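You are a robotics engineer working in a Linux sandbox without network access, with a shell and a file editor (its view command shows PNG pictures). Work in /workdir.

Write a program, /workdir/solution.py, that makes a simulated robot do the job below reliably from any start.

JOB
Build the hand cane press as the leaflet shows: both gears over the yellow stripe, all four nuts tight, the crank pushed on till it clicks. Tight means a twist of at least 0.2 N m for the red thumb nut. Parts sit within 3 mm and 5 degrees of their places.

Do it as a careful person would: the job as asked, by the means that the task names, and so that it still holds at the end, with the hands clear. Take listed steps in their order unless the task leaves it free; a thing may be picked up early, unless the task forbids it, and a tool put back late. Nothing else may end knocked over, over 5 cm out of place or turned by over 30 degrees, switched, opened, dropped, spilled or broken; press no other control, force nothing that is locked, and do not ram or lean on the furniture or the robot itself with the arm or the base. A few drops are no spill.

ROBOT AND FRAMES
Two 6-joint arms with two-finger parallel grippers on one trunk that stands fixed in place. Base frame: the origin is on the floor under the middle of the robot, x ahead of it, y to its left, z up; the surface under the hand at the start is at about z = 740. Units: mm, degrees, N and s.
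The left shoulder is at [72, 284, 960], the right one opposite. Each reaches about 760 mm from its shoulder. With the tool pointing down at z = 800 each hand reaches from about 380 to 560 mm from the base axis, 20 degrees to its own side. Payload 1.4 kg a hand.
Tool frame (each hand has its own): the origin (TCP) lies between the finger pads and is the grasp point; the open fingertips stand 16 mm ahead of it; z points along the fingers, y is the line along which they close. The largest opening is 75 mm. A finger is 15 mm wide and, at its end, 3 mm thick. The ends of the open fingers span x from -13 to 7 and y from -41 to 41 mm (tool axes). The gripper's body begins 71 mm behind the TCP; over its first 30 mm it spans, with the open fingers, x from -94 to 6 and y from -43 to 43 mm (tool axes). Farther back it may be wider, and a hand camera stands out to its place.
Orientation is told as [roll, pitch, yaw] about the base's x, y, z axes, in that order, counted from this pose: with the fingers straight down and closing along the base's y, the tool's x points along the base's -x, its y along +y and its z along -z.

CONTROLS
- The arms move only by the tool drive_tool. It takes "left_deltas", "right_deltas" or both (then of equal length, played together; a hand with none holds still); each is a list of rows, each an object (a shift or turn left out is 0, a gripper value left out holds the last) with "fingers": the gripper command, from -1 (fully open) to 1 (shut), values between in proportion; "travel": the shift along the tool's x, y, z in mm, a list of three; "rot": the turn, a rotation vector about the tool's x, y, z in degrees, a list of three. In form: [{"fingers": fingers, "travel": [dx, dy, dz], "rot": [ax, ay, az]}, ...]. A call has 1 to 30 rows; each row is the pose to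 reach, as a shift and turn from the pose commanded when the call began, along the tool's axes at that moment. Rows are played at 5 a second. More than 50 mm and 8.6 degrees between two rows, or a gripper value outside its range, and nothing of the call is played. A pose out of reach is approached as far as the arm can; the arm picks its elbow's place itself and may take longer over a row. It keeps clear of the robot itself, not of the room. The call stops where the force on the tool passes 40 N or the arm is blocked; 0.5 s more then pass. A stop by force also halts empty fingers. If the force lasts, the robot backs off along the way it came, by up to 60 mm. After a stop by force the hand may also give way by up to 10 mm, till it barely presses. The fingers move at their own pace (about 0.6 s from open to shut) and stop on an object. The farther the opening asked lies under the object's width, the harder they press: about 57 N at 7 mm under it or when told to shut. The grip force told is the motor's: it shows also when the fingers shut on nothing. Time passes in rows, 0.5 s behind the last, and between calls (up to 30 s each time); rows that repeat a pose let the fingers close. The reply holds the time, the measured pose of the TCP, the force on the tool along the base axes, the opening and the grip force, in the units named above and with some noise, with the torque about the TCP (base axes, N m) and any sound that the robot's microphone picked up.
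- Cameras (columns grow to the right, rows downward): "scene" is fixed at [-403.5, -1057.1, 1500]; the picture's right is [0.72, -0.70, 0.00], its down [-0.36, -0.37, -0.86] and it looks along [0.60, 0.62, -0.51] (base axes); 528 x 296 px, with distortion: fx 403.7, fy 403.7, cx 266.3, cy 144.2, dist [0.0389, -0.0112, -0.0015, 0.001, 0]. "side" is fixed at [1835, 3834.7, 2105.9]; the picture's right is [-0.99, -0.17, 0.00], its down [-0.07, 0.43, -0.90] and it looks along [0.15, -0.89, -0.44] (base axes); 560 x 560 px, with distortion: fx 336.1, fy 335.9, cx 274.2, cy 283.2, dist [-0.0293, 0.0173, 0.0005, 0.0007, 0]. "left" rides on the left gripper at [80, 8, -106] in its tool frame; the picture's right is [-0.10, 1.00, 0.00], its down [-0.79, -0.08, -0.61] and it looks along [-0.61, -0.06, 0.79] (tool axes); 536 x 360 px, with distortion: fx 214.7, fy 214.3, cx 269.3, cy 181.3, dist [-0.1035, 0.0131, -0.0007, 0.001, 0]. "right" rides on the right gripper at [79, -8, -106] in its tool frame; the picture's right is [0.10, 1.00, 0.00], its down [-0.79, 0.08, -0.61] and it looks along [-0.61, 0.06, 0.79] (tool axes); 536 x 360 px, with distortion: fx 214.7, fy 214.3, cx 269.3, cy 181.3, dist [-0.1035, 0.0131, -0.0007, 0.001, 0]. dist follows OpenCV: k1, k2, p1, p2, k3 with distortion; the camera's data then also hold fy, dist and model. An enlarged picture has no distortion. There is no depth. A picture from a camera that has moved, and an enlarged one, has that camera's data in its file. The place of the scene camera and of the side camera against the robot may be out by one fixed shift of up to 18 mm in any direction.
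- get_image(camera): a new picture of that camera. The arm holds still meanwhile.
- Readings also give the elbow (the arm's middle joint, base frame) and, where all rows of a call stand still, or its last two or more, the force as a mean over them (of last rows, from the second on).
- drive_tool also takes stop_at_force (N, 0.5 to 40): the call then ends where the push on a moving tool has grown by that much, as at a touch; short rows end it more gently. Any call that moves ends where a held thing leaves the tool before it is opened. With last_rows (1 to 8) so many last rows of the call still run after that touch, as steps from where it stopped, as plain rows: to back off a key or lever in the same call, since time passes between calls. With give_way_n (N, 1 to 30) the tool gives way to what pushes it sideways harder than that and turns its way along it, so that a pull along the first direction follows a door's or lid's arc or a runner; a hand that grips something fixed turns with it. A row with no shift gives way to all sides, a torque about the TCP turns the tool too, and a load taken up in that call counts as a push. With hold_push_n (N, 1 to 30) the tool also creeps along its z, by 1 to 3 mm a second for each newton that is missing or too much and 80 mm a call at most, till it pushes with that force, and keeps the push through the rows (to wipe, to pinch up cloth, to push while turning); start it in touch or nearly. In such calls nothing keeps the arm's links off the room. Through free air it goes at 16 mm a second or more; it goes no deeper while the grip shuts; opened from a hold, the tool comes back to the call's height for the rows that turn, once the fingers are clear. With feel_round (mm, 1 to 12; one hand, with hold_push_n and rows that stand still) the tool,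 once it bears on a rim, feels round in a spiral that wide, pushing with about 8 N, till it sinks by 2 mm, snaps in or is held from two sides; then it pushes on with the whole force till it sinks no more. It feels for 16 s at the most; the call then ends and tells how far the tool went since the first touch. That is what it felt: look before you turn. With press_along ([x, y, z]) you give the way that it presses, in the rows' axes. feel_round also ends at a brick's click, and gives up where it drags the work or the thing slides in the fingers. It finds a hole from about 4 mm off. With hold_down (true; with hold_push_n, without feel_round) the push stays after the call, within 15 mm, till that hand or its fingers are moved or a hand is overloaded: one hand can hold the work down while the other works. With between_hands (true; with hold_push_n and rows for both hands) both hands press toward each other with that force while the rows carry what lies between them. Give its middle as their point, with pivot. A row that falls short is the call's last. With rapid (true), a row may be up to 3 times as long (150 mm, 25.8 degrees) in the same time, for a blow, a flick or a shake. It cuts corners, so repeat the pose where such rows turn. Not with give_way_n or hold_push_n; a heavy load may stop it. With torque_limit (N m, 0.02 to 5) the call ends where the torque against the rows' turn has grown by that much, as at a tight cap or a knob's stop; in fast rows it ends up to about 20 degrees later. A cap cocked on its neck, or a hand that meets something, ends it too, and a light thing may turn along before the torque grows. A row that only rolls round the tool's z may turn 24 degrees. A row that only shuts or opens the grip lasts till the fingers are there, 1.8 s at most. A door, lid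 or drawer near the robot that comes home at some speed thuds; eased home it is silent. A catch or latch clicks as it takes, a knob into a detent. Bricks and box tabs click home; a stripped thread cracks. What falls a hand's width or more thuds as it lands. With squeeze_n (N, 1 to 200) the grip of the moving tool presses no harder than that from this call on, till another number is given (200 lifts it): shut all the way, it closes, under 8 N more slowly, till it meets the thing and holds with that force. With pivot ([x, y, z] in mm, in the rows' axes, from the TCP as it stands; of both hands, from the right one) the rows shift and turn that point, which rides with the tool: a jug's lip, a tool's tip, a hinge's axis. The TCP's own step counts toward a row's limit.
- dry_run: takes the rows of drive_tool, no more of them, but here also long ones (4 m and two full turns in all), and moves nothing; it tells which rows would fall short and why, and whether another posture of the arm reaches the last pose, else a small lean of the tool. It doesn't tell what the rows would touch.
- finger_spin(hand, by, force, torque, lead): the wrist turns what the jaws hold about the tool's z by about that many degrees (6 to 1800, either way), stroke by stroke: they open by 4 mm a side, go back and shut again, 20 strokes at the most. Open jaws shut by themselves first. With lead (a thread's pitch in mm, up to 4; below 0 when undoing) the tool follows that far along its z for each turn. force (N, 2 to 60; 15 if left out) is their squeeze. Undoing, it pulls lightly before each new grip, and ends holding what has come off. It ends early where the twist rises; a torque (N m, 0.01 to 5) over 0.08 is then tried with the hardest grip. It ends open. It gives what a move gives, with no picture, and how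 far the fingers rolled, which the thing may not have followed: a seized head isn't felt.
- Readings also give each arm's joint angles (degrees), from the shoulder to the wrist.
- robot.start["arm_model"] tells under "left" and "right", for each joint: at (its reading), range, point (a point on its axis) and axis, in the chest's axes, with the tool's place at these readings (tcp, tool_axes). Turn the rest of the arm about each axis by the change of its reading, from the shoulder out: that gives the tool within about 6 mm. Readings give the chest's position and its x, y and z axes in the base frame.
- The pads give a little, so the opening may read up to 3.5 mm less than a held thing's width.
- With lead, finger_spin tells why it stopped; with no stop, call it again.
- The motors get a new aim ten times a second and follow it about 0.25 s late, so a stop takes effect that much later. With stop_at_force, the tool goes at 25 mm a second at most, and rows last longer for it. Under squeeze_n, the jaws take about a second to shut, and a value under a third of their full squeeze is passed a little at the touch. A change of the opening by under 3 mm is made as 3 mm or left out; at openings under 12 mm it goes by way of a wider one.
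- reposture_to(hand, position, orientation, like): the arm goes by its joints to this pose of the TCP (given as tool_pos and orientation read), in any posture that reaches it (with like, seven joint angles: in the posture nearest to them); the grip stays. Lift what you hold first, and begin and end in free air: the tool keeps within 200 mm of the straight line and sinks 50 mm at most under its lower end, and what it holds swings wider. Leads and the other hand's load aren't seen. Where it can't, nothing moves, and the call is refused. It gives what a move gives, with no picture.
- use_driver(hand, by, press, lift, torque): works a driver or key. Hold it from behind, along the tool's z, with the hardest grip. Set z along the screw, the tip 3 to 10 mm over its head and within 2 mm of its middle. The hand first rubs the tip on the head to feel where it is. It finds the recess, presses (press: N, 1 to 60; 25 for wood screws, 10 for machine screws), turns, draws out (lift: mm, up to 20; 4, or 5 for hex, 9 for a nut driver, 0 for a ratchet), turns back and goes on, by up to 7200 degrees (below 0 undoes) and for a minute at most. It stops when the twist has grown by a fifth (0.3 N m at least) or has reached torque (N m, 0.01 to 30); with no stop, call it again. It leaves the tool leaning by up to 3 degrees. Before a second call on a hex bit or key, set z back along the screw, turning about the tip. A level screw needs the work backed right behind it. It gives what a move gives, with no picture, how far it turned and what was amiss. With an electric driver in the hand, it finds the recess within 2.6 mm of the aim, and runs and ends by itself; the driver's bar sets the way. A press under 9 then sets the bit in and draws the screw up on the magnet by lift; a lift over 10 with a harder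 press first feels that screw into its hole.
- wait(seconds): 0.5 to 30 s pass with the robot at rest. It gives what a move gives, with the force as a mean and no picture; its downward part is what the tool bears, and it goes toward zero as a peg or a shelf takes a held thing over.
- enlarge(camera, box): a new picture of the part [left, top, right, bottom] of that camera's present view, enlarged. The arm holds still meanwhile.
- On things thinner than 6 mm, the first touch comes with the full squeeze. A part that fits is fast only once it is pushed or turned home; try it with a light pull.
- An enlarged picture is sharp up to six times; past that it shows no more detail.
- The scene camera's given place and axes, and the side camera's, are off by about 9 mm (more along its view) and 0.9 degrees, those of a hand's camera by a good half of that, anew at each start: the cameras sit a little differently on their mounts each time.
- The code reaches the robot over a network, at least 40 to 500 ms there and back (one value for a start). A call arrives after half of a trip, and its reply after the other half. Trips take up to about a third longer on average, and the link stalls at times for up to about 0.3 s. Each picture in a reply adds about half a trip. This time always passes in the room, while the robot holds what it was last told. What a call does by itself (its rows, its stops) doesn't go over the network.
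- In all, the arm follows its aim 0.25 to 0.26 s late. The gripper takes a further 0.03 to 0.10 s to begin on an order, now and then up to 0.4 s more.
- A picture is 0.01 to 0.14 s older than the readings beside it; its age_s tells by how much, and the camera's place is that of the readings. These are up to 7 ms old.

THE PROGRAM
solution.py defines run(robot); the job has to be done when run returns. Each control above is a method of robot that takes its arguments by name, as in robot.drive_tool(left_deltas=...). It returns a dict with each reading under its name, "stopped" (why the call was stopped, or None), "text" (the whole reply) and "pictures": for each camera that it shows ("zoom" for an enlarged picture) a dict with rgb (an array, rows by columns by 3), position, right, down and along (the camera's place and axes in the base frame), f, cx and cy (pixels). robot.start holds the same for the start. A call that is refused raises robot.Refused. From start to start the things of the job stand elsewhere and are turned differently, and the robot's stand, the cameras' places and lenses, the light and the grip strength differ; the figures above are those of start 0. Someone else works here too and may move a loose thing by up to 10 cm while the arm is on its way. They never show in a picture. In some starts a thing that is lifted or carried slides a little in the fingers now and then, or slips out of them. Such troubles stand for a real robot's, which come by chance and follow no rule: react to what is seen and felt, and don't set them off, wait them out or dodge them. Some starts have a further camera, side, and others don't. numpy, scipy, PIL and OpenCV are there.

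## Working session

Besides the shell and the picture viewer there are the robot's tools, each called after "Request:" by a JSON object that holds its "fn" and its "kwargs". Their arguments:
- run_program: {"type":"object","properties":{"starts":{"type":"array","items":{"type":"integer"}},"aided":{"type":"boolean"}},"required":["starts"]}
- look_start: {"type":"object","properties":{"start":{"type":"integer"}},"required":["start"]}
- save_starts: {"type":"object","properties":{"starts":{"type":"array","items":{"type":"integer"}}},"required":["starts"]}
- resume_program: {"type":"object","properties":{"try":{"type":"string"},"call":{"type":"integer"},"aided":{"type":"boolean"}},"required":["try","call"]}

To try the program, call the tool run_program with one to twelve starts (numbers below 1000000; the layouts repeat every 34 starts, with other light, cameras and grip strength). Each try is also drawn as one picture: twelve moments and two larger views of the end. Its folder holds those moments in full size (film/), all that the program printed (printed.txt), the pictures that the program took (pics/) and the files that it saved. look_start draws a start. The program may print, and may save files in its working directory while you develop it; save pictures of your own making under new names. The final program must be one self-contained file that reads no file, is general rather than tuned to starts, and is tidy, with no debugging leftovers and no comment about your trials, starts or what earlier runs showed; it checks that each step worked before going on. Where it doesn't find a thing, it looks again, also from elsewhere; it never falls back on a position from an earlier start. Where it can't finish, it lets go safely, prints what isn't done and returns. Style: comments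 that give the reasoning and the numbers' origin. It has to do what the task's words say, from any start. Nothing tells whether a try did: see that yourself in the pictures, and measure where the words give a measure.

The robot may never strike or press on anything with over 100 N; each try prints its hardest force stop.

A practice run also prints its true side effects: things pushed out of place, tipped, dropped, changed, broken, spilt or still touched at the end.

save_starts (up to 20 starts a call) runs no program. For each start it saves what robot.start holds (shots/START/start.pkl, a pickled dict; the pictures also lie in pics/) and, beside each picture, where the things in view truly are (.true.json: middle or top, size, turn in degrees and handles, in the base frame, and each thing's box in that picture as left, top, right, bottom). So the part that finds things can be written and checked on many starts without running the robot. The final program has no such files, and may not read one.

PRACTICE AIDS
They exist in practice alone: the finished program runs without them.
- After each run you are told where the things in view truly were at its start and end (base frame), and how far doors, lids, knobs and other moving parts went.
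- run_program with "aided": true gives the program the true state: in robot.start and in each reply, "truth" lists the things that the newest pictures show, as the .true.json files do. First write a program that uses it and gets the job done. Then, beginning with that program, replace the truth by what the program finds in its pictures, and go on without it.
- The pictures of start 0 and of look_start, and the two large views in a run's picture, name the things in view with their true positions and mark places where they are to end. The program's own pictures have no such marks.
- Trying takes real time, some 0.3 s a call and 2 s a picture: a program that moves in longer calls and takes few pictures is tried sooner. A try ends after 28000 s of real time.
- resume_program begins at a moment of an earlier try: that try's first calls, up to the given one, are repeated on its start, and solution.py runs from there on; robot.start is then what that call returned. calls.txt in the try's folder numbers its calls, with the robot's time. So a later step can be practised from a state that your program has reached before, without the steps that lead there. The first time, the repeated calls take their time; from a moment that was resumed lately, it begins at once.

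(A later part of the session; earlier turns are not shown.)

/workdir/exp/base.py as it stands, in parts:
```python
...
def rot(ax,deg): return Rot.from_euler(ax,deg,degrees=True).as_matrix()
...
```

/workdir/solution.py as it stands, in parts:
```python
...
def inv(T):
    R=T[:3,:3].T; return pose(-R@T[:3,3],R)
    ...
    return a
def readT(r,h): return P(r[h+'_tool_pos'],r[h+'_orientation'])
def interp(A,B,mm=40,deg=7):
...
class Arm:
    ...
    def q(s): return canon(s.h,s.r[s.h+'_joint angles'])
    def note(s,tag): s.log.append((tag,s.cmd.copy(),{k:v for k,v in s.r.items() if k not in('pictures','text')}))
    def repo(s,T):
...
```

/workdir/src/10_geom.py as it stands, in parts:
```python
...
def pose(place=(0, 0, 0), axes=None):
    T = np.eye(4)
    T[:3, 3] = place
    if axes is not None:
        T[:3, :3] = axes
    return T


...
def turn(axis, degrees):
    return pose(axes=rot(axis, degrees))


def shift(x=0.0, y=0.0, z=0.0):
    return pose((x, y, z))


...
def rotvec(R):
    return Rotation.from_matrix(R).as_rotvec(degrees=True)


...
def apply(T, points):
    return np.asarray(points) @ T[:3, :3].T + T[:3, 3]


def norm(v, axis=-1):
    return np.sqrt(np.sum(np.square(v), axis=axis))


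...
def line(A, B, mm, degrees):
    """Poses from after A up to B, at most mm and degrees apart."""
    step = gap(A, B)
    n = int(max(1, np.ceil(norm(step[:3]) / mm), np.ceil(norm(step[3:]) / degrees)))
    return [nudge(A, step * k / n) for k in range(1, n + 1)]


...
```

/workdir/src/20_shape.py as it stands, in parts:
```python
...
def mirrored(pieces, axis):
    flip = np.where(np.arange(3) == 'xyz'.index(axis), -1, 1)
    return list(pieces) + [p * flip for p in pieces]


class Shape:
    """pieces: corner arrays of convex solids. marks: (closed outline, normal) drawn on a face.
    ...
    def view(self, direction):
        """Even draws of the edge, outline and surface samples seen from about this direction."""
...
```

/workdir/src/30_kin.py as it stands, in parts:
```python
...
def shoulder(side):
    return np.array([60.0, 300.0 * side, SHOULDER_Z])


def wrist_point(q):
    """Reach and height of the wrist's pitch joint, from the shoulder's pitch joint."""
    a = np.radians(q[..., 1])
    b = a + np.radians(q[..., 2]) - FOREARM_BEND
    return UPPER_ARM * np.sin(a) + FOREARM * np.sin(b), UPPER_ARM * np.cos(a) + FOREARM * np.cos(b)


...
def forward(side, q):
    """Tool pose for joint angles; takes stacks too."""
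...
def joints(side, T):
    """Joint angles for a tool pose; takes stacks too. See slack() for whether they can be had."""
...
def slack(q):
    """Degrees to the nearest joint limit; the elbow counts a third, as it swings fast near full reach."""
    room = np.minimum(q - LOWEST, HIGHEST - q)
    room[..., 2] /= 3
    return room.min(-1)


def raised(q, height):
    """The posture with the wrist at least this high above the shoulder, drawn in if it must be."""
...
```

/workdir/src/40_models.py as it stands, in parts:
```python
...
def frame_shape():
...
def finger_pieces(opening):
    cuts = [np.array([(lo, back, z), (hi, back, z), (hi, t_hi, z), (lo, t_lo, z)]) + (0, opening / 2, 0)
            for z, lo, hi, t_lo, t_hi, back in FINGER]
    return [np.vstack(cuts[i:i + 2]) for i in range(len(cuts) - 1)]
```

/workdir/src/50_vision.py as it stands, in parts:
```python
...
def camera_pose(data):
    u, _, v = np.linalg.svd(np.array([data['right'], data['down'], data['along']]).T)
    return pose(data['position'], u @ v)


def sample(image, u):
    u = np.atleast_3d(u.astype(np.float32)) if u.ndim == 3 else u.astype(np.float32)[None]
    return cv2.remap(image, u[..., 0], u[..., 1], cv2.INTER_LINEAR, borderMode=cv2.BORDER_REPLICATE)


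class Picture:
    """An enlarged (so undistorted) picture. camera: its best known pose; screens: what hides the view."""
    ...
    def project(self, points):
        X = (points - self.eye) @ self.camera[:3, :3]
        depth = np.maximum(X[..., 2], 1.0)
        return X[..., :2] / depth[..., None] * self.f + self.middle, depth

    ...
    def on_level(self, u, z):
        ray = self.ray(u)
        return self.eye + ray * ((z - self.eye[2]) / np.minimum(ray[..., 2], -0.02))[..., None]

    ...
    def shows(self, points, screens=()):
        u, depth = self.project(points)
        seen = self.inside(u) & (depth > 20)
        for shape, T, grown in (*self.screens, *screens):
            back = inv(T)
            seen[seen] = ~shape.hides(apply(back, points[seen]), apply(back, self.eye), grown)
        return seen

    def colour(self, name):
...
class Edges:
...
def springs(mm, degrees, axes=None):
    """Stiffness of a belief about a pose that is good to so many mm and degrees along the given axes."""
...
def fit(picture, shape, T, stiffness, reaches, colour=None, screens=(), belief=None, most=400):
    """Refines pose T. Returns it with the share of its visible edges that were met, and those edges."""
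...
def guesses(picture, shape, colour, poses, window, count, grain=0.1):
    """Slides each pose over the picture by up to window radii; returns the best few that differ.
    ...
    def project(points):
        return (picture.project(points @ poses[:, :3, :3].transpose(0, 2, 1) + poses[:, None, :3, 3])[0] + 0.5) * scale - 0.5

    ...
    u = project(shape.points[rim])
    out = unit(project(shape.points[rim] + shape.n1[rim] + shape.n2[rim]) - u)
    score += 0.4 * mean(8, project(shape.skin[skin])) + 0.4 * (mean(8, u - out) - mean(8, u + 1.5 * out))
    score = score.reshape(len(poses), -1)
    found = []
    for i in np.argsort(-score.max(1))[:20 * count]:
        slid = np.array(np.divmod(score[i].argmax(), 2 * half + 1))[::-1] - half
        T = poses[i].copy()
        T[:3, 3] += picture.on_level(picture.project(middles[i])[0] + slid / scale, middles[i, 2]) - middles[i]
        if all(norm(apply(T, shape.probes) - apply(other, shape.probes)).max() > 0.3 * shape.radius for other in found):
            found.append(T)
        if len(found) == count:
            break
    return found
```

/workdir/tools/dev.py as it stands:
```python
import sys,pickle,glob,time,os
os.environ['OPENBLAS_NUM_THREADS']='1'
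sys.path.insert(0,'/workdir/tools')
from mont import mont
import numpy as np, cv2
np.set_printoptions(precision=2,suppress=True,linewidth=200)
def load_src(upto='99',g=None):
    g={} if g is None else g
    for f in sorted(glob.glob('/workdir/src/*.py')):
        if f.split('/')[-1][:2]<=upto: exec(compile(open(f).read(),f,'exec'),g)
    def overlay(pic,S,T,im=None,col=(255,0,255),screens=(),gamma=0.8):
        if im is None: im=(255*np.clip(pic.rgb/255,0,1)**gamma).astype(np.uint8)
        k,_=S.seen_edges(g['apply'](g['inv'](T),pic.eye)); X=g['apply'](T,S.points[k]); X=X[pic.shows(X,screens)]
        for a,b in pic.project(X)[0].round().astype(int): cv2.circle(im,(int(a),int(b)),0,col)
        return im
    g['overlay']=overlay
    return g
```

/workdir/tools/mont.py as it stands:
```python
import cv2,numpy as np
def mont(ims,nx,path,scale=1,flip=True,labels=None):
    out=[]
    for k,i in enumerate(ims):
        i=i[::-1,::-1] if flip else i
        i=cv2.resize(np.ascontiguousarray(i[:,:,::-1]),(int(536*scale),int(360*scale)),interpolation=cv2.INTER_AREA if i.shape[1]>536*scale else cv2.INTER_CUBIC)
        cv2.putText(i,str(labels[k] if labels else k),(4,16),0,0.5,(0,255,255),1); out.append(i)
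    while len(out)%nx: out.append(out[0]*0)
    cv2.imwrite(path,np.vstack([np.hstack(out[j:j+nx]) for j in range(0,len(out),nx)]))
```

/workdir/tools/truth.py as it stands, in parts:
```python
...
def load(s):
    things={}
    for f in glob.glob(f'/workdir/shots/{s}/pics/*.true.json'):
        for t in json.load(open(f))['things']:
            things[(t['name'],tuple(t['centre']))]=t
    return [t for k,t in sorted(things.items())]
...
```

```bash
cd /workdir; ls -la src tools view
```

```text
src:
total 48
drwxr-xr-x  2 agent agent  4096 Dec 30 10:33 .
drwxr-xr-x 10 agent agent  4096 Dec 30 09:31 ..
-rw-r--r--  1 agent agent   153 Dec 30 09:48 00_head.py
-rw-r--r--  1 agent agent  2183 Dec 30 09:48 10_geom.py
-rw-r--r--  1 agent agent  7352 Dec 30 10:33 20_shape.py
-rw-r--r--  1 agent agent  3518 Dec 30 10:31 30_kin.py
-rw-r--r--  1 agent agent  4855 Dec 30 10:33 40_models.py
-rw-r--r--  1 agent agent 10284 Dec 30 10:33 50_vision.py

tools:
total 44
drwxr-xr-x  2 agent agent 4096 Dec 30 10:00 .
drwxr-xr-x 10 agent agent 4096 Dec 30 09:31 ..
-rw-r--r--  1 agent agent  824 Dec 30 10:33 dev.py
-rw-r--r--  1 agent agent 1214 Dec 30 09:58 fr.py
-rw-r--r--  1 agent agent 1463 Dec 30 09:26 kin.py
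-rw-r--r--  1 agent agent  547 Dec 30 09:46 mont.py
-rw-r--r--  1 agent agent 3265 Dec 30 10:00 partsP.py
-rw-r--r--  1 agent agent  804 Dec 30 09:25 truth.py
-rw-r--r--  1 agent agent 9424 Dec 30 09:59 vis.py

view:
total 8624
drwxr-xr-x  2 agent agent    4096 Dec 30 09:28 .
drwxr-xr-x 10 agent agent    4096 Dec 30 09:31 ..
-rw-r--r--  1 agent agent 3011719 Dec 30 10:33 a.png
-rw-r--r--  1 agent agent 2827216 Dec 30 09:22 m0.png
-rw-r--r--  1 agent agent 2974854 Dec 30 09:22 m1.png
```

View /workdir/view/a.png

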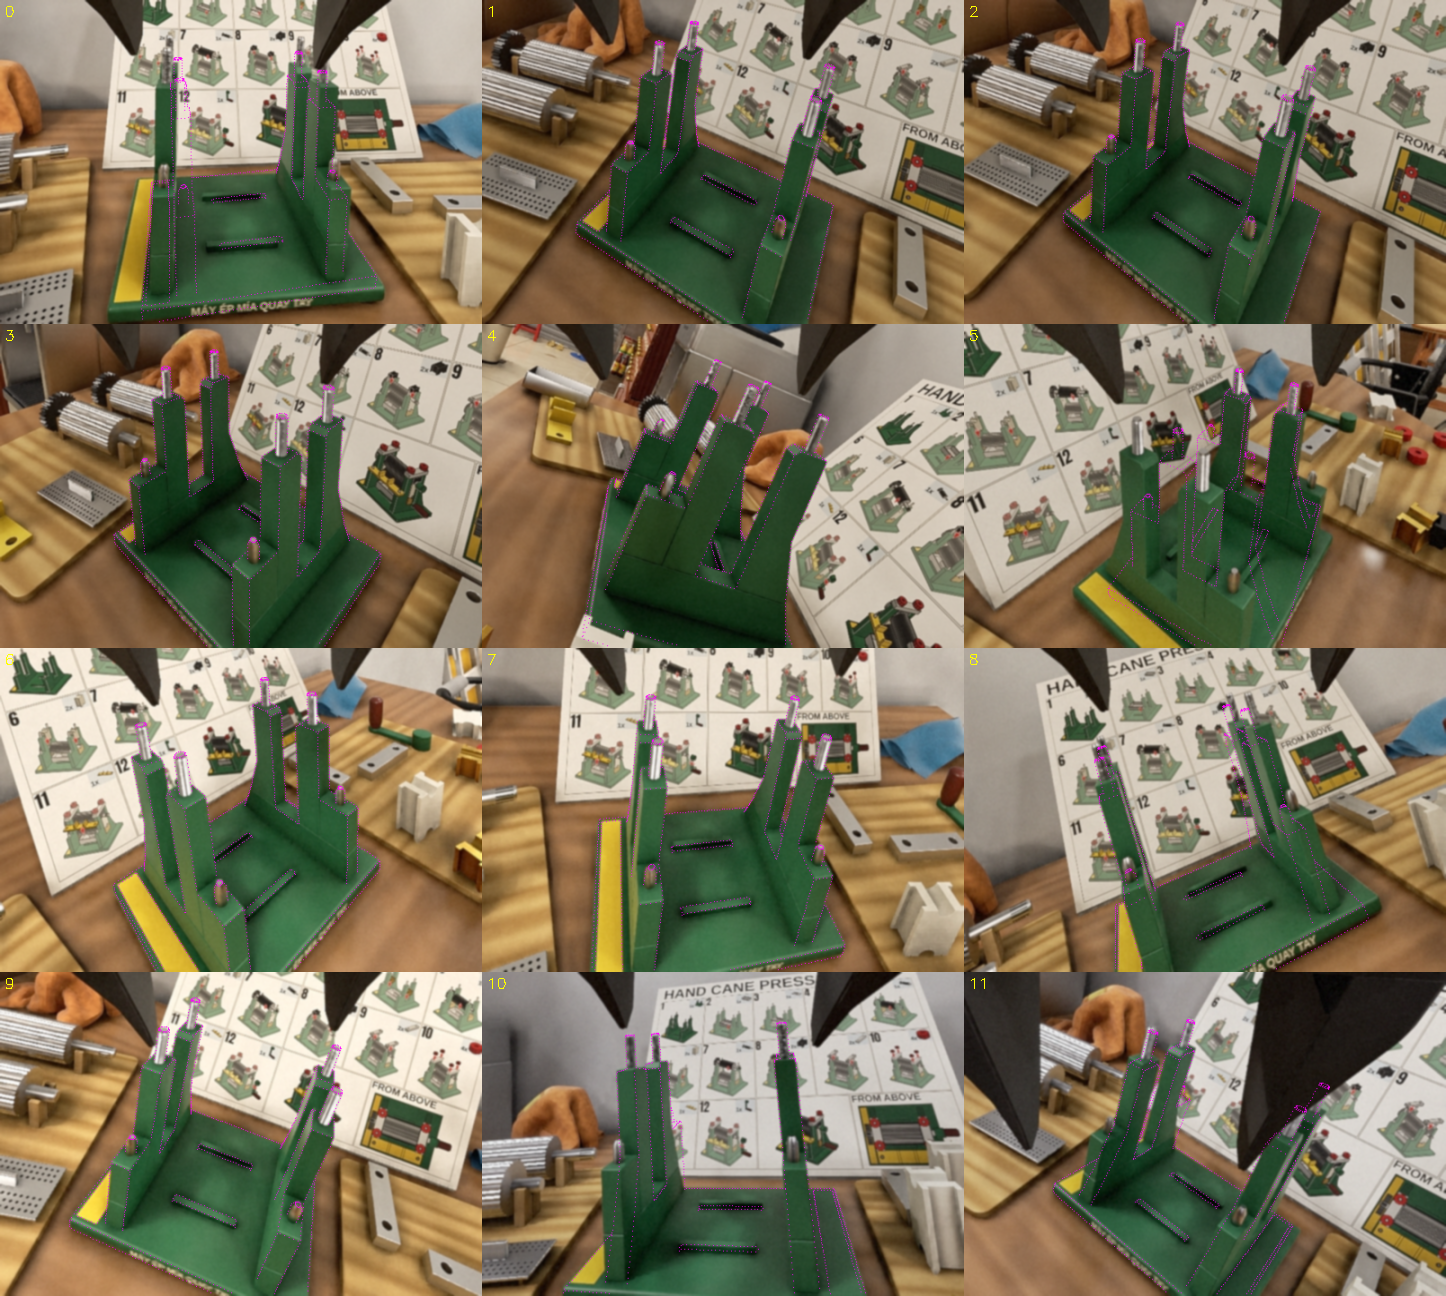

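```bash
cd /workdir; python3 - <<'E'
s=open('/workdir/src/50_vision.py').read()
s=s.replace("""        T[:3, 3] += picture.on_level(picture.project(middles[i])[0] + slid / scale, middles[i, 2]) - middles[i]
""","""        T[:3, 3] += picture.camera[:3, :2] @ slid * picture.project(middles[i])[1] / (scale * picture.f)
""")
open('/workdir/src/50_vision.py','w').write(s)
E
cat > /tmp/t1.py <<'E'
import sys; sys.path.insert(0,'/workdir/tools')
from dev import *
load_src('50',globals())
S=frame_shape()
S.plain=(S.points[:,2]<POST_TOP+.1)&~((S.points[:,2]>PIER_TOP+.1)&(S.points[:,1]<-50))&(S.points[:,0]>-75)
ims=[]
def find(pic):
    m=pic.colour('green')>0.5; n,lab,st,c=cv2.connectedComponentsWithStats(m.astype(np.uint8)); i=1+st[1:,4].argmax()
    X=pic.on_level(c[i],TABLE_Z+50)
    poses=np.array([pose(pic.eye+k*(X-pic.eye)-(0,0,50),rot('z',a)) for a in range(-180,180,6) for k in np.geomspace(0.75,1.33,9)])
    G=guesses(pic,S,'green',poses,0.4,10,0.04)
    R=[fit(pic,S,T,springs(30,6),(24,16,10,6),'green',most=200) for T in G]
    T=max(R,key=lambda r:r[1])[0]
    R2=[fit(pic,S,T@turn('z',a),springs(30,6),(10,6,4),'green') for a in (0,180)]
    print(np.round([r[1] for r in R],2),np.round([r[1] for r in R2],2),end=' ')
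    return max(R2,key=lambda r:r[1])[0]
for run in ('009_start1','009_start11'):
  L=pickle.load(open(f'/workdir/runs/{run}/shots.pkl','rb'))
  for s in [s for s in L if s['tag']=='frame'][::3]:
    t=time.time()
    pic=Picture(s['pic'],camera_pose(s['pic']))
    T=find(pic); print(T[:3,3],rotvec(T[:3,:3]),round(time.time()-t,2)); ims.append(overlay(pic,S,T))
mont(ims[:12],3,'/workdir/view/a.png',0.9)
E
python3 /tmp/t1.py
```

```text
[0.71 0.64 0.49 0.52 0.45 0.42 0.72 0.42 0.37 0.51] [0.69 0.59] [624.6   37.18 740.36] [  1.48   1.09 -92.66] 0.25
[0.44 0.73 0.45 0.65 0.41 0.77 0.35 0.37 0.41 0.38] [0.71 0.59] [625.67  35.84 735.22] [  0.53   0.57 -92.89] 0.22
[0.51 0.59 0.61 0.45 0.4  0.42 0.72 0.4  0.51 0.35] [0.69 0.56] [624.77  37.47 734.42] [  0.55   0.59 -93.05] 0.19
[0.48 0.74 0.36 0.61 0.37 0.39 0.56 0.33 0.31 0.26] [0.72 0.57] [621.68  42.88 732.04] [ -0.16   0.79 -92.55] 0.2
[0.71 0.34 0.33 0.39 0.54 0.36 0.4  0.36 0.69 0.29] [0.65 0.5 ] [620.85  51.68 732.92] [ -0.78   1.46 -92.14] 0.23
[0.4  0.33 0.36 0.71 0.31 0.35 0.38 0.32 0.36 0.31] [0.68 0.57] [600.13  35.81 727.88] [ -1.71   2.09 -93.06] 0.18
[0.75 0.43 0.37 0.39 0.3  0.3  0.46 0.4  0.38 0.31] [0.72 0.59] [610.28  43.02 731.24] [ -0.43   2.12 -93.04] 0.21
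[0.44 0.74 0.43 0.64 0.37 0.36 0.44 0.33 0.76 0.38] [0.7  0.61] [607.36  42.8  728.89] [ -0.71   2.41 -92.96] 0.21
[0.62 0.72 0.71 0.63 0.72 0.35 0.45 0.44 0.73 0.33] [0.66 0.56] [615.14  52.54 725.99] [  0.6    4.74 -91.86] 0.2
[0.48 0.71 0.45 0.42 0.32 0.45 0.59 0.52 0.43 0.55] [0.68 0.6 ] [608.86  47.15 731.61] [ -0.94   2.66 -93.01] 0.21
[0.43 0.74 0.75 0.38 0.31 0.37 0.3  0.31 0.37 0.24] [0.7  0.59] [492.82 188.44 728.9 ] [ -0.84   4.71 -88.67] 0.19
[0.46 0.45 0.56 0.55 0.44 0.44 0.36 0.28 0.38 0.65] [0.62 0.53] [499.03 176.15 727.48] [ -0.5    4.9  -90.98] 0.21
[0.74 0.34 0.38 0.39 0.39 0.36 0.52 0.3  0.29 0.26] [0.73 0.6 ] [487.87 182.84 731.89] [ -1.24   4.58 -90.03] 0.2
[0.74 0.36 0.35 0.66 0.37 0.31 0.32 0.37 0.34 0.32] [0.71 0.58] [484.37 185.02 732.79] [ -1.52   4.48 -89.85] 0.19
[0.36 0.68 0.36 0.38 0.34 0.39 0.35 0.33 0.35 0.34] [0.64 0.5 ] [486.25 189.87 737.84] [ -1.43   4.23 -89.03] 0.2
[0.42 0.38 0.72 0.31 0.28 0.33 0.28 0.35 0.31 0.28] [0.67 0.52] [512.71 188.04 747.69] [  3.42  -2.26 -87.89] 0.21
[0.39 0.4  0.75 0.41 0.38 0.35 0.32 0.41 0.33 0.62] [0.7  0.57] [516.93 178.29 750.93] [  2.88  -3.1  -87.86] 0.21
[0.73 0.45 0.44 0.61 0.34 0.4  0.44 0.42 0.58 0.36] [0.71 0.58] [515.34 172.11 748.12] [  2.46  -3.22 -88.17] 0.2
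[0.75 0.62 0.46 0.48 0.72 0.41 0.38 0.41 0.62 0.47] [0.72 0.6 ] [514.23 162.62 751.75] [  1.43  -4.38 -87.89] 0.2
[0.46 0.71 0.42 0.5  0.38 0.39 0.63 0.71 0.39 0.31] [0.67 0.57] [503.45 155.01 757.52] [ -1.44  -5.18 -87.79] 0.2
```

```bash
cd /workdir; cat > src/60_hand.py <<'E'
# ----------------------------------------------------------------------------
# One arm with its gripper and camera. All poses here are true ones, as far as
# they are known; the motors' readings differ from them by self.error(q).
# ----------------------------------------------------------------------------
WIDEST = 75.0
# How far each joint's aim has to lead before friction lets it move, in degrees (from the readings).
DEADBAND = np.array([0.3, 0.8, 0.65, 0.6, 0.55, 0.55])
# Shaking the aim to and fro, less each row, leaves the joints in the middle of their dead bands.
# The signs make the joints' effects on the tool partly cancel.
SHAKE = DEADBAND * (1, 1, -1, -1, 1, 1)
FADING = (2.5, -2.2, 1.9, -1.6, 1.3, -1.0, 0.7, 0.0)
FINGER_SHAPES = [Shape([p * (1, s, 1) for p in finger_pieces(0)], pitch=30) for s in (1, -1)]
BODY_SHAPE = Shape([box((-94, 8), (-45, 45), (-101, -62))], pitch=30)


class Hand:
    def __init__(self, robot, name):
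        self.robot, self.name, self.side, self.reply = robot, name, SIDES[name], robot.start
        self.optics = robot.start['pictures'][name]
        self.told_mount = inv(self.read_pose()) @ camera_pose(self.optics)
        self.mount = self.told_mount        # the camera in tool axes
        self.offsets = np.zeros(6)          # true joint angles less read ones
        self.droop = np.zeros(6)            # how far the aim has to lie beyond the place of rest
        self.command = self.read_pose()
        self.read_q = joints(self.side, self.command)
        self.stopped = None

    # -- state ---------------------------------------------------------------
    def reading(self, key):
        return np.array(self.reply[f'{self.name}_{key}'], float)

    def read_pose(self):
        axes = Rotation.from_euler('xyz', self.reading('orientation'), degrees=True).as_matrix()
        return pose(self.reading('tool_pos'), axes @ TOOL_DOWN)

    def error(self, q):
        return self.offsets

    @property
    def q(self):
        return self.read_q + self.error(self.read_q)

    @property
    def tool(self):
        return forward(self.side, self.q)

    @property
    def opening(self):
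        return float(self.reading('opening'))

    def take(self, reply, command):
        self.reply, self.stopped = reply, reply['stopped']
        self.read_q = joints(self.side, self.read_pose())
        self.command = self.read_pose() if self.stopped else command

    # -- motion --------------------------------------------------------------
    def rows(self, aims, opening=None):
        """drive_tool rows for a list of joint aims, and the command that they end at."""
        poses = forward(self.side, np.array([q - self.error(q) + self.droop for q in aims]))
        rows = [{'travel': D[:3, 3].tolist(), 'rot': rotvec(D[:3, :3]).tolist()} for D in inv(self.command) @ poses]
        if opening is not None:
            for row in rows:
                row['fingers'] = float(np.clip(1 - 2 * opening / WIDEST, -1, 1))
        return rows, poses[-1]

    def spaced(self, aims):
        """The aims with more put in between where a row would be too long for drive_tool."""
        last = joints(self.side, self.command) - self.droop
        last, out = last + self.error(last), []
        for q in aims:
            for n in itertools.count(1):
                steps = np.linspace(last, q, n + 1)
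                T = forward(self.side, steps)
                if norm(np.diff(T[:, :3, 3], axis=0)).max() < 47 and max(
                        norm(rotvec(a[:3, :3].T @ b[:3, :3])) for a, b in zip(T, T[1:])) < 8.1:
                    break
            out += list(steps[1:])
            last = q
        return out

    def play(self, aims, opening=None, **options):
        """Plays joint aims, one a row. False if the robot stopped on the way."""
        aims = self.spaced(aims)
        for i in range(0, len(aims), 30):
            rows, command = self.rows(aims[i:i + 30], opening)
            self.take(self.robot.drive_tool(**{self.name + '_deltas': rows}, **options), command)
            if self.stopped:
                return False
        return True

    def led(self, path):
        """Aims for a path of joint angles: each joint that has to move is led by its dead band."""
        aims, stuck = [], self.q
        for q in path:
            moves = np.abs(q - stuck) > 0.12
            aims.append(q + DEADBAND * np.sign(q - stuck) * moves)
            stuck = np.where(moves, q, stuck)
        return aims

    def straight(self, start, end, mm=25, degrees=5):
        return joints(self.side, np.array(line(start, end, mm, degrees)))

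    def glide(self, T, mm=25, opening=None, **options):
        return self.play(self.led(self.straight(self.tool, T, mm)), opening, **options)

    def settle(self, T, within=1.0, tries=3):
        """Brings the tool to rest at T by the readings, as near as friction allows."""
        q = joints(self.side, T)
        for _ in range(tries):
            if not self.play([q + k * SHAKE for k in FADING]):
                return False
            self.droop = np.clip(self.droop + 0.7 * (q - self.q), -3, 3)
            if norm(gap(self.tool, T)[:3]) < within:
                break
        return True

    def grip(self, opening, **options):
        """Moves the fingers alone; such a row lasts till they are there."""
        row = {'fingers': float(np.clip(1 - 2 * opening / WIDEST, -1, 1))}
        self.take(self.robot.drive_tool(**{self.name + '_deltas': [row]}, **options), self.command)

    def resync(self):
        """Gives the arm an absolute aim where it stands, so that the command is known again."""
        T = self.read_pose()
        angles = Rotation.from_matrix(T[:3, :3] @ TOOL_DOWN).as_euler('xyz', degrees=True)
        self.take(self.robot.reposture_to(hand=self.name, position=T[:3, 3].tolist(), orientation=angles.tolist()), T)

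    # -- sight ---------------------------------------------------------------
    def screens(self, tool, grown=1.0):
        half = self.opening / 2
        return [(FINGER_SHAPES[0], tool @ shift(y=half), grown), (FINGER_SHAPES[1], tool @ shift(y=-half), grown),
                (BODY_SHAPE, tool, 3.0)]

    def look(self, points=None, margin=15):
        """An enlarged picture round the points with so many mm to spare, or of the whole view."""
        size = np.array(self.optics['rgb'].shape[1::-1])
        low, high = np.zeros(2), size
        if points is not None:
            X = apply(inv(self.tool @ self.mount), np.atleast_2d(points))
            depth = np.maximum(X[:, 2:], 40)
            x = np.clip(np.vstack([(X[:, :2] + s * margin) / depth for s in (-1, 1)]), -1.5, 1.5)
            r2, (k1, k2) = np.sum(x * x, axis=1, keepdims=True), self.optics['dist'][:2]
            u = x * (1 + k1 * r2 + k2 * r2 ** 2) * self.optics['f'] + (self.optics['cx'], self.optics['cy'])
            low, high = np.clip(u.min(0), 0, size), np.clip(u.max(0), 0, size)
            half = np.maximum((high - low) / 2, (45, 30))      # six times enlarged is the most that is sharp
            middle = np.clip((low + high) / 2, half, size - half)
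            low, high = middle - half, middle + half
        data = self.robot.enlarge(camera=self.name, box=[int(round(v)) for v in (*low, *high)])['pictures']['zoom']
        # The picture's own camera pose is fresher than the last reply's readings.
        self.read_q = joints(self.side, camera_pose(data) @ inv(self.told_mount))
        tool = self.tool
        return Picture(data, tool @ self.mount, self.screens(tool))

    def find_mount(self):
        """Learns where the camera truly sits on the hand from where it sees the fingers."""
        fingers = Shape(mirrored(finger_pieces(self.opening), 'y'))
        tool = self.tool
        picture = self.look(apply(tool, fingers.corners[fingers.corners[:, 2] > -50]), 8)
        picture.screens = [(BODY_SHAPE, tool, 3.0)]
        # The mounts are off by some 5 mm and half a degree.
        T, score, _ = fit(picture, fingers, tool, springs(4, 0.5), (24, 16, 10, 6, 4), 'dark', most=600)
        self.mount = inv(T) @ picture.camera
        return score


def drive_both(hands, aims, openings=(None, None), **options):
    """Plays a list of aims for each hand together; the shorter list waits at its end."""
    aims = [hand.spaced(a) for hand, a in zip(hands, aims)]
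    count = max(len(a) for a in aims)
    aims = [a + a[-1:] * (count - len(a)) for a in aims]
    for i in range(0, count, 30):
        calls = [hand.rows(a[i:i + 30], o) for hand, a, o in zip(hands, aims, openings)]
        reply = hands[0].robot.drive_tool(**{h.name + '_deltas': rows for h, (rows, _) in zip(hands, calls)}, **options)
        for hand, (_, command) in zip(hands, calls):
            hand.take(reply, command)
        if reply['stopped']:
            return False
    return True


E
cat > exp/e5.py <<'E'
import pickle,time
from scipy.optimize import least_squares
np.set_printoptions(precision=2,suppress=True,linewidth=200)
FR=frame_shape()
FR.plain=(FR.points[:,2]<POST_TOP+.1)&~((FR.points[:,2]>PIER_TOP+.1)&(FR.points[:,1]<-50))&(FR.points[:,0]>-75)
LOG=[]
class Spy:
    def __init__(s,r): s.r=r; s.start=r.start; s.tag=''
    def __getattr__(s,n): return getattr(s.r,n)
    def enlarge(s,**k):
        r=s.r.enlarge(**k); s.last=r; return r
def look(H,tag,*a,**extra):
    p=H.look(*a); r=H.robot.last; d=dict(r['pictures']['zoom']); d['rgb']=cv2.imencode('.png',d['rgb'])[1]
    LOG.append(dict(tag=tag,h=H.name,pic=d,q=H.read_q.copy(),opening=H.opening,camera=p.camera,truth=r.get('truth'),**extra)); return p
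def find(pic,X=None):
    if X is None:
        m=pic.colour('green')>0.5; n,lab,st,c=cv2.connectedComponentsWithStats(m.astype(np.uint8))
        P=pic.on_level(c,TABLE_Z+50); a=st[:,4]*((norm(P[:,:2]-(550,0))<450)); a[0]=0
        return P[a.argmax()]
    poses=np.array([pose(pic.eye+k*(X-pic.eye)-(0,0,50),rot('z',a)) for a in range(-180,180,6) for k in np.geomspace(0.75,1.33,9)])
    G=guesses(pic,FR,'green',poses,0.5,10,0.04)
    R=[fit(pic,FR,T,springs(30,6),(24,16,10,6),'green',most=200) for T in G]
    T=max(R,key=lambda r:r[1])[0]
    return max([fit(pic,FR,T@turn('z',a),springs(30,6),(10,6,4),'green') for a in (0,180)],key=lambda r:r[1])[:2]
def viewpoint(H,X,dist,az,el,roll,F,off=16,low=880):
    a,e,d=[v.ravel() for v in np.meshgrid(np.arange(-100,101,10),np.arange(15,86,5),dist*np.array([.8,1,1.2,1.45,1.75]))]
    ray=(rot('z',a)@rot('y',e))[:,:,0]
    R=rot('z',a)@rot('y',e)@rot('x',roll)@rot('y',off-90)@TOOL_DOWN
    T=np.tile(np.eye(4),(len(a),1,1)); T[:,:3,:3]=R; T[:,:3,3]=X-d[:,None]*ray-R@H.mount[:3,3]
    q=joints(H.side,T); pts=np.array([(0,45,16),(0,-45,16),(0,65,-55),(0,-65,-55),(-94,65,-60),(-94,-65,-60),(95,0,-106),(-44,0,-200)])
    W=pts@T[:,:3,:3].transpose(0,2,1)+T[:,None,:3,3]; Lc=apply(inv(F),W)
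    near=(np.abs(Lc[...,0])<170)&(Lc[...,1]>-150)
    ok=(slack(q)>8)&(W[...,2]>np.where(near,975,low)).all(1)&(Lc[...,1]<40).all(1)&(W[...,0].min(1)>170)&(T[:,1,3]*H.side>-120)
    cost=((a-az)/25)**2+((e-el)/10)**2+(np.log(d/dist)/.15)**2+1e6*~ok
    i=cost.argmin()
    return q[i] if ok[i] else None
def travel(H,q):
    a=H.q; h=max(wrist_point(a)[1],wrist_point(q)[1]); h=max(h,200)
    H.play([raised(a,h),raised((a+q)/2,h),raised(q,h),q])
    if H.stopped: print('STOP',H.stopped)
def calibrate(hands,obs,F):
    def res(p):
        Fp=pose((p[0],p[1],TABLE_Z),rot('z',p[2])); r=[]
        for H,q,C in obs:
            k=3+6*hands.index(H); r.append(gap(Fp,forward(H.side,q+p[k:k+6])@H.mount@C)/(1.5,1.5,1.5,.3,.3,.3))
        return np.r_[np.ravel(r),p[3:]/2]
    p=least_squares(res,np.r_[F[:2,3],np.degrees(np.arctan2(F[1,0],F[0,0])),hands[0].offsets,hands[1].offsets],loss='soft_l1',f_scale=2).x
    hands[0].offsets,hands[1].offsets=p[3:9],p[9:15]
    return pose((p[0],p[1],TABLE_Z),rot('z',p[2])),res(p)[:-12].reshape(-1,6)
def run(robot):
    robot=Spy(robot); hands=[Hand(robot,n) for n in SIDES]
    home=lambda H,y: np.array([y*H.side,-8,92,78,0,0.])
    for H in hands: H.resync()
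    drive_both(hands,[[home(H,-15)] for H in hands],(75,75))
    obs=[]
    for H in hands:
        p=look(H,'fing',apply(H.tool,box((-60,8),(-65,65),(-48,16))),5)
        sc=H.find_mount(); print(H.name,'mount',sc,gap(H.told_mount,H.mount))
        X=find(look(H,'wide')); p=look(H,'frame',X,160); T,sc=find(p,X); print(X,T[:3,3],sc)
        if sc>0.55: obs.append((H,H.read_q,inv(p.camera)@T)); LOG[-1]['C']=obs[-1][2]; F=T
    F,r=calibrate(hands,obs,F); print(F[:3,3],r)
    face=np.degrees(np.arctan2(F[1,1],F[0,1]))
    for H in hands[::-1]:
        other=hands[1-hands.index(H)]; other.play([home(other,15)])
        X=apply(F,(0,0,70)); s=H.side
        for az,el,roll,dist in ((0,30,0,300),(-20*s,50,60,300),(-35*s,55,-60,300),(-70*s,35,0,300),(-20*s,65,0,280)):
            q=viewpoint(H,X,dist,face+az,el,roll,F,22)
            if q is None: print('no view',az,el,roll); continue
            travel(H,q); p=look(H,'frame',apply(F,FR.probes),25)
            T=guesses(p,FR,'green',F[None],0.4,1,0.04)[0]; T,sc,_=fit(p,FR,T,springs(30,6),(24,16,10,6,4),'green')
            if sc<0.55: T,sc=find(p,X); print('refound')
            print(H.name,q,round(sc,2),gap(F,T))
            if sc>0.55: obs.append((H,H.read_q,inv(p.camera)@T)); LOG[-1]['C']=obs[-1][2]; F,r=calibrate(hands,obs,F)
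        print(F[:3,3],face,H.offsets)
    print(r)
    done=[]
    for H in hands:
        other=hands[1-hands.index(H)]; other.play([home(other,15)]); s=H.side
        for x,y in ((60,-170),(200,-130),(370,-130),(370,30),(200,30)):
            X=apply(F,(-s*x,y,8)); w=X-shoulder(s)
            q=viewpoint(H,X,290,np.degrees(np.arctan2(w[1],w[0])),65,0,F,16)
            if q is None: print('no view',x,y); continue
            travel(H,q); look(H,'wide'); p=look(H,'survey',X,130)
            for t in LOG[-2]['truth'] or []:
                c=np.array(t['centre'],float)
                if 'frame' in t['name']: continue
                if norm((c-X)[:2])<135 and p.shows(c[None])[0]: look(H,'part',c,norm(np.array(t['size']))/2+14,true=t)
        p=look(H,'frame',apply(F,FR.probes),25)
    pickle.dump(dict(log=LOG,F=F,hands={H.name:dict(mount=H.mount,told=H.told_mount,offsets=H.offsets) for H in hands}),open('data.pkl','wb'))
E
cat > tools/build.sh <<'E'
#!/bin/bash
# usage: build.sh UPTO extra.py
cd /workdir; : > solution.py
for f in src/*.py; do n=$(basename $f); [[ ${n:0:2} > $1 ]] || cat $f >> solution.py; done
shift; for f in "$@"; do cat $f >> solution.py; done
python3 -m py_compile solution.py
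E
chmod +x tools/build.sh; python3 - <<'E'
s=open('/workdir/src/50_vision.py').read()
s=s.replace("u = np.atleast_3d(u.astype(np.float32)) if u.ndim == 3 else u.astype(np.float32)[None]","u = u.astype(np.float32)")
open('/workdir/src/50_vision.py','w').write(s)
E
tools/build.sh 60 exp/e5.py; nproc; free -g
```

```text
2
               total        used        free      shared  buff/cache   available
Mem:               3           0           3           0           0           3
Swap:              0           0           0
```

Request:
{"fn": "run_program", "kwargs": {"starts": [1,0], "aided": true}}

```text
start 1: the program ran to its end; ended at 74 s after 94 calls; force stops 0; side effects: none; picture: runs/013_start1/film.png
truly, at the start (base frame, mm): short-shafted roller middle [599.0, 307.0, 780.0], turned -110.0 degrees; hand press frame middle [613.0, 40.0, 831.0], turned -90.0 degrees; long-shafted roller middle [690.0, 313.0, 780.0], turned -113.0 degrees; juice pan middle [420.0, 380.0, 761.0], turned 0.0 degrees; pulp strainer middle [536.0, 214.0, 758.0], turned -78.0 degrees; feed plate middle [447.0, 267.0, 760.0], turned -78.0 degrees; brass bearing block middle [467.0, -116.0, 762.0], turned 163.0 degrees; white spacer block middle [530.0, -131.0, 775.0], turned -8.0 degrees; black top block middle [431.0, -130.0, 761.0], turned -90.0 degrees; clamp bridge middle [664.0, -130.0, 755.0], turned -90.0 degrees; brass bearing block middle [525.0, -271.0, 762.0], turned 9.0 degrees; white spacer block middle [570.0, -401.0, 753.0], turned 157.0 degrees; black top block middle [415.0, -189.0, 761.0], turned 50.0 degrees; clamp bridge middle [613.0, -211.0, 755.0], turned -4.0 degrees; red thumb nut middle [407.0, -278.0, 756.0], turned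 -156.0 degrees; red thumb nut middle [489.0, -267.0, 756.0], turned -90.0 degrees
truly, at the end (base frame, mm): short-shafted roller middle [599.0, 307.0, 780.0], turned -110.0 degrees; hand press frame middle [613.0, 40.0, 831.0], turned -90.0 degrees; long-shafted roller middle [690.0, 313.0, 780.0], turned -113.0 degrees; juice pan middle [420.0, 380.0, 761.0], turned 0.0 degrees; pulp strainer middle [536.0, 214.0, 758.0], turned -78.0 degrees; feed plate middle [447.0, 267.0, 760.0], turned -78.0 degrees; brass bearing block middle [467.0, -116.0, 762.0], turned 163.0 degrees; white spacer block middle [530.0, -131.0, 775.0], turned -8.0 degrees; black top block middle [431.0, -130.0, 761.0], turned -90.0 degrees; clamp bridge middle [664.0, -130.0, 755.0], turned -90.0 degrees; brass bearing block middle [525.0, -271.0, 762.0], turned 9.0 degrees; white spacer block middle [570.0, -401.0, 753.0], turned 157.0 degrees; black top block middle [415.0, -189.0, 761.0], turned 50.0 degrees; clamp bridge middle [613.0, -211.0, 755.0], turned -4.0 degrees; red thumb nut middle [407.0, -278.0, 756.0], turned -156.0 degrees; red thumb nut middle [489.0, -267.0, 756.0], turned -90.0 degrees
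left mount 0.684109243001906 [ 3.43 -2.63  3.3  -0.25 -0.51 -0.31]
[542.11  50.5  790.  ] [599.21  25.92 716.54] 0.6986835666950568
right mount 0.5546880408961525 [ 2.05 -0.12 -6.22 -0.55  0.11  0.24]
[580.44 -22.99 790.  ] [629.13  26.38 727.83] 0.7236783738328444
[623.27  37.55 740.  ] [[-0.06 -0.06 -0.13 -0.02 -0.26  0.08]
 [ 0.06  0.06 -0.06 -0.04 -0.01 -0.08]]
right [47.44 37.95 63.92 50.27 26.97 40.64] 0.65 [-6.35  8.15 12.4   1.97 -0.11 -0.15]
right [26.24 24.83 83.45 34.77 -9.51 71.75] 0.7 [ 2.34 -0.24  2.14  0.52 -0.67 -0.02]
right [ 42.44  36.43  62.46  53.29  20.08 -55.81] 0.69 [-0.3   3.06 -0.67  0.43 -0.62  0.31]
right [ 17.64  17.89 107.63  11.3  -23.44 -22.97] 0.71 [ 7.35  1.48  1.99 -0.08 -0.36 -0.2 ]
right [37.53 32.54 56.95 63.63  8.13 15.58] 0.73 [-1.34 -0.6  -0.7   0.17 -0.11  0.21]
[625.33  40.42 740.  ] -1.2134274228467794 [-0.7   0.84 -1.59  0.33 -0.92 -3.24]
left [-40.14  22.78  85.9   40.46 -23.39 -33.61] 0.63 [ 5.46  7.4   8.38  0.32 -0.1   0.25]
left [-42.17  41.14  51.75  67.46 -28.11  36.02] 0.7 [-3.52  2.97 -3.44  0.16 -0.04 -0.07]
left [-14.79  35.68  56.6   62.72  16.96 -62.68] 0.69 [-0.02 -0.43  0.87 -0.37 -0.5   0.44]
left [-14.76  35.97  56.06  64.5   15.72  31.95] 0.69 [-1.14 -0.87  0.77 -0.38 -0.49  0.12]
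left [-27.54  33.48  48.62  75.08  -2.94  -6.95] 0.7 [-1.52  0.53 -1.37  0.15 -0.13 -0.14]
[628.15  34.19 740.  ] -1.2134274228467794 [-0.56  1.03 -2.76 -0.28 -1.17 -2.66]
[[ 0.82 -1.13 -1.74 -0.05  0.64  0.02]
 [-1.    0.25 -4.04 -1.32  1.01  0.36]
 [-0.38 -1.18  0.57  1.19  1.82 -1.21]
 [ 0.07 -0.17  0.24  1.34 -0.74 -0.65]
 [ 0.03  1.06 -0.31  1.11 -1.62  0.44]
 [ 2.96  1.15  0.39 -0.21 -1.12 -0.98]
 [-0.58 -0.24 -0.37  0.3  -0.43  0.27]
 [ 1.39 -0.12  1.75  0.53 -0.3   0.86]
 [-0.73  1.19 -0.39  0.71 -0.29 -0.48]
 [ 0.08 -0.39  0.09 -0.75 -0.81  1.3 ]
 [-0.49 -0.6   0.44 -1.14 -1.31  0.44]
 [-0.82  0.28 -0.75  0.4  -0.42 -0.38]]

start 0: the program ran to its end; ended at 71 s after 89 calls; force stops 0; side effects: none; picture: runs/013_start0/film.png
truly, at the start (base frame, mm): short-shafted roller middle [718.0, -128.0, 780.0], turned -168.0 degrees; hand press frame middle [532.0, -334.0, 831.0], turned -135.0 degrees; long-shafted roller middle [786.0, -189.0, 780.0], turned -170.0 degrees; juice pan middle [683.0, -36.0, 761.0], turned -124.0 degrees; pulp strainer middle [608.0, -147.0, 758.0], turned -124.0 degrees; feed plate middle [647.0, 59.0, 760.0], turned 49.0 degrees; brass bearing block middle [319.0, -374.0, 762.0], turned 40.0 degrees; white spacer block middle [383.0, -400.0, 775.0], turned 70.0 degrees; black top block middle [293.0, -307.0, 761.0], turned 178.0 degrees; clamp bridge middle [448.0, -491.0, 755.0], turned -135.0 degrees; brass bearing block middle [225.0, -596.0, 757.0], turned -109.0 degrees; white spacer block middle [337.0, -485.0, 775.0], turned -135.0 degrees; black top block middle [231.0, -379.0, 761.0], turned -135.0 degrees; clamp bridge middle [395.0, -544.0, 755.0], turned -135.0 degrees; red thumb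 nut middle [369.0, -333.0, 752.0], turned 134.0 degrees; red thumb nut middle [209.0, -433.0, 756.0], turned -171.0 degrees
truly, at the end (base frame, mm): short-shafted roller middle [718.0, -128.0, 780.0], turned -168.0 degrees; hand press frame middle [532.0, -334.0, 831.0], turned -135.0 degrees; long-shafted roller middle [786.0, -189.0, 780.0], turned -170.0 degrees; juice pan middle [683.0, -36.0, 761.0], turned -124.0 degrees; pulp strainer middle [608.0, -147.0, 758.0], turned -124.0 degrees; feed plate middle [647.0, 59.0, 760.0], turned 49.0 degrees; brass bearing block middle [319.0, -374.0, 762.0], turned 40.0 degrees; white spacer block middle [383.0, -400.0, 775.0], turned 70.0 degrees; black top block middle [293.0, -307.0, 761.0], turned 178.0 degrees; clamp bridge middle [448.0, -491.0, 755.0], turned -135.0 degrees; brass bearing block middle [225.0, -596.0, 757.0], turned -109.0 degrees; white spacer block middle [337.0, -485.0, 775.0], turned -135.0 degrees; black top block middle [231.0, -379.0, 761.0], turned -135.0 degrees; clamp bridge middle [395.0, -544.0, 755.0], turned -135.0 degrees; red thumb nut middle [369.0, -333.0, 752.0], turned 134.0 degrees; red thumb nut middle [209.0, -433.0, 756.0], turned -171.0 degrees
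left mount 0.7392364891198948 [-0.3  -2.    6.01 -0.35 -0.06  0.02]
[ 520.04 -376.2   790.  ] [ 540.88 -349.8   755.49] 0.6440866720521982
right mount 0.7314005977498133 [ 3.22  2.17 10.02 -0.63 -0.85  0.35]
[ 499.29 -336.91  790.  ] [ 535.36 -329.17  735.84] 0.6994205449026846
[ 524.47 -344.97  740.  ] [[-0.02 -0.01 -0.14 -0.28 -0.29  0.05]
 [ 0.02  0.01 -0.22  0.06 -0.26 -0.05]]
right [27.07 12.6  95.92 61.56 36.87 73.76] 0.65 [ 5.72  3.21  5.05 -0.02 -0.77  0.17]
right [-11.15 -20.73 128.01  35.43  -7.93  73.86] 0.7 [ 2.72 -1.61  2.36 -0.22 -0.    0.03]
right [ 18.44  12.45  88.29  67.64  27.74 -28.54] 0.71 [-1.34 -0.7  -1.6  -0.07 -0.19  0.22]
right [-21.17  -0.75 102.63  56.31 -18.   -37.68] 0.69 [ 1.32  1.73 -0.55  0.02 -0.26 -0.13]
right [ 0.5  25.3  65.39 78.06  6.56 29.85] 0.72 [-2.61  0.17 -1.07 -0.41 -0.09 -0.06]
[ 531.47 -341.82  740.  ] -46.14287711292715 [-0.16  0.31 -0.9   1.87  1.3  -2.08]
left [-49.45  29.05  76.83  31.6    7.18   7.76] 0.65 [-0.12 -6.16  6.61 -0.96 -0.26 -0.43]
left [-44.26  39.71  54.4   44.84  11.3   92.9 ] 0.67 [ 2.17  0.99 -1.95 -0.93  0.05  0.26]
left [-34.86  39.02  66.61  35.51  36.52 -37.62] 0.65 [ 3.59  0.7   2.94 -0.96 -0.18  0.46]
left [-34.23  39.58  66.38  36.27  32.17  34.5 ] 0.67 [ 1.09 -1.76  2.12 -0.7   0.02  0.15]
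left [-43.67  41.08  59.86  39.17  17.61  19.9 ] 0.67 [-0.53 -1.39  0.27 -0.56  0.19 -0.  ]
[ 531.27 -342.84  740.  ] -46.14287711292715 [ 0.36  1.23 -0.79  2.63 -0.04 -0.75]
[[-1.57  2.57 -3.72  0.91  1.84 -0.06]
 [-0.48  0.14 -0.97  0.28 -0.35 -0.1 ]
 [ 0.12 -0.01  0.63 -0.42 -0.08 -0.35]
 [ 1.56 -0.11  0.8  -0.72  0.23 -0.18]
 [-0.64 -0.5  -0.72 -0.25 -0.3   0.49]
 [ 1.02  0.88 -0.18 -0.03 -0.95 -0.47]
 [-1.45  0.21 -0.4  -1.24 -0.33 -0.3 ]
 [-0.25 -1.62  0.48 -1.15  0.39 -1.18]
 [-0.06  0.36 -1.34 -1.52  0.7   0.48]
 [ 1.5   0.27  0.5  -1.75  0.01  1.21]
 [ 0.62 -0.88  0.8  -1.67  0.1   0.47]
 [-0.25 -0.73  0.14 -1.59  0.57  0.01]]
no view 370 -130
```

```bash
cd /workdir; cat >> tools/dev.py <<'E'
def data(run):
    D=pickle.load(open(f'/workdir/runs/{run}/data.pkl','rb'))
    for s in D['log']:
        if s['pic']['rgb'].ndim<3: s['pic']['rgb']=cv2.imdecode(s['pic']['rgb'],1)
    return D
def mont(ims,nx,path='/workdir/view/a.png',w=400,h=280,flip=True,labels=None):
    out=[]
    for k,i in enumerate(ims):
        i=i[::-1,::-1] if flip else i
        if i.ndim==2: i=np.dstack([i]*3)
        s=min(w/i.shape[1],h/i.shape[0]); j=cv2.resize(np.ascontiguousarray(i[:,:,::-1]),None,fx=s,fy=s,interpolation=cv2.INTER_AREA if s<1 else cv2.INTER_CUBIC)[:h,:w]
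        c=np.zeros((h,w,3),np.uint8); c[:j.shape[0],:j.shape[1]]=j
        cv2.putText(c,str(labels[k] if labels else k),(4,14),0,0.45,(0,255,255),1); out.append(c)
    while len(out)%nx: out.append(out[0]*0)
    cv2.imwrite(path,np.vstack([np.hstack(out[j:j+nx]) for j in range(0,len(out),nx)]))
E
python3 - <<'E'
import sys; sys.path.insert(0,'/workdir/tools')
from dev import *
D=data('013_start1'); L=D['log']
print([(s['tag'],s['pic']['rgb'].shape[:2],round(s['pic']['f'])) for s in L if s['tag']!='wide'][:40])
print([s['true']['name'][:5] for s in L if s['tag']=='part'])
S=[s for s in L if s['tag']=='survey']+[s for s in L if s['tag']=='part'][::3]
mont([s['pic']['rgb'] for s in S][:20],4,w=380,h=300)
E
du -sh runs/013_start1; df -h /workdir | tail -1
```

```text
[('fing', (357, 536), 333), ('frame', (357, 536), 576), ('fing', (357, 536), 331), ('frame', (357, 536), 625), ('frame', (357, 536), 376), ('frame', (357, 536), 312), ('frame', (357, 536), 330), ('frame', (357, 536), 334), ('frame', (357, 536), 378), ('frame', (357, 536), 369), ('frame', (357, 536), 332), ('frame', (357, 536), 307), ('frame', (357, 536), 312), ('frame', (357, 536), 372), ('survey', (357, 536), 372), ('survey', (357, 536), 367), ('part', (357, 536), 489), ('part', (357, 536), 749), ('part', (357, 536), 502), ('survey', (357, 536), 369), ('part', (357, 536), 690), ('survey', (357, 536), 452), ('part', (357, 536), 417), ('part', (357, 536), 492), ('survey', (357, 536), 444), ('part', (357, 536), 445), ('part', (357, 536), 438), ('part', (357, 536), 711), ('frame', (357, 536), 305), ('survey', (357, 536), 381), ('part', (357, 536), 996), ('part', (357, 536), 908), ('part', (357, 536), 974), ('survey', (357, 536), 372), ('part', (357, 536), 1049), ('part', (357, 536), 1016), ('part', (357, 536), 951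), ('part', (357, 536), 1040), ('part', (357, 536), 962), ('part', (357, 536), 1050)]
['short', 'pulp ', 'feed ', 'juice', 'short', 'long-', 'short', 'long-', 'pulp ', 'brass', 'white', 'black', 'brass', 'white', 'black', 'brass', 'black', 'red t', 'brass', 'white', 'red t', 'red t', 'white', 'clamp', 'white', 'clamp', 'clamp']
45M	runs/013_start1
/dev/vda        252G  2.4G   79G   3% /
```

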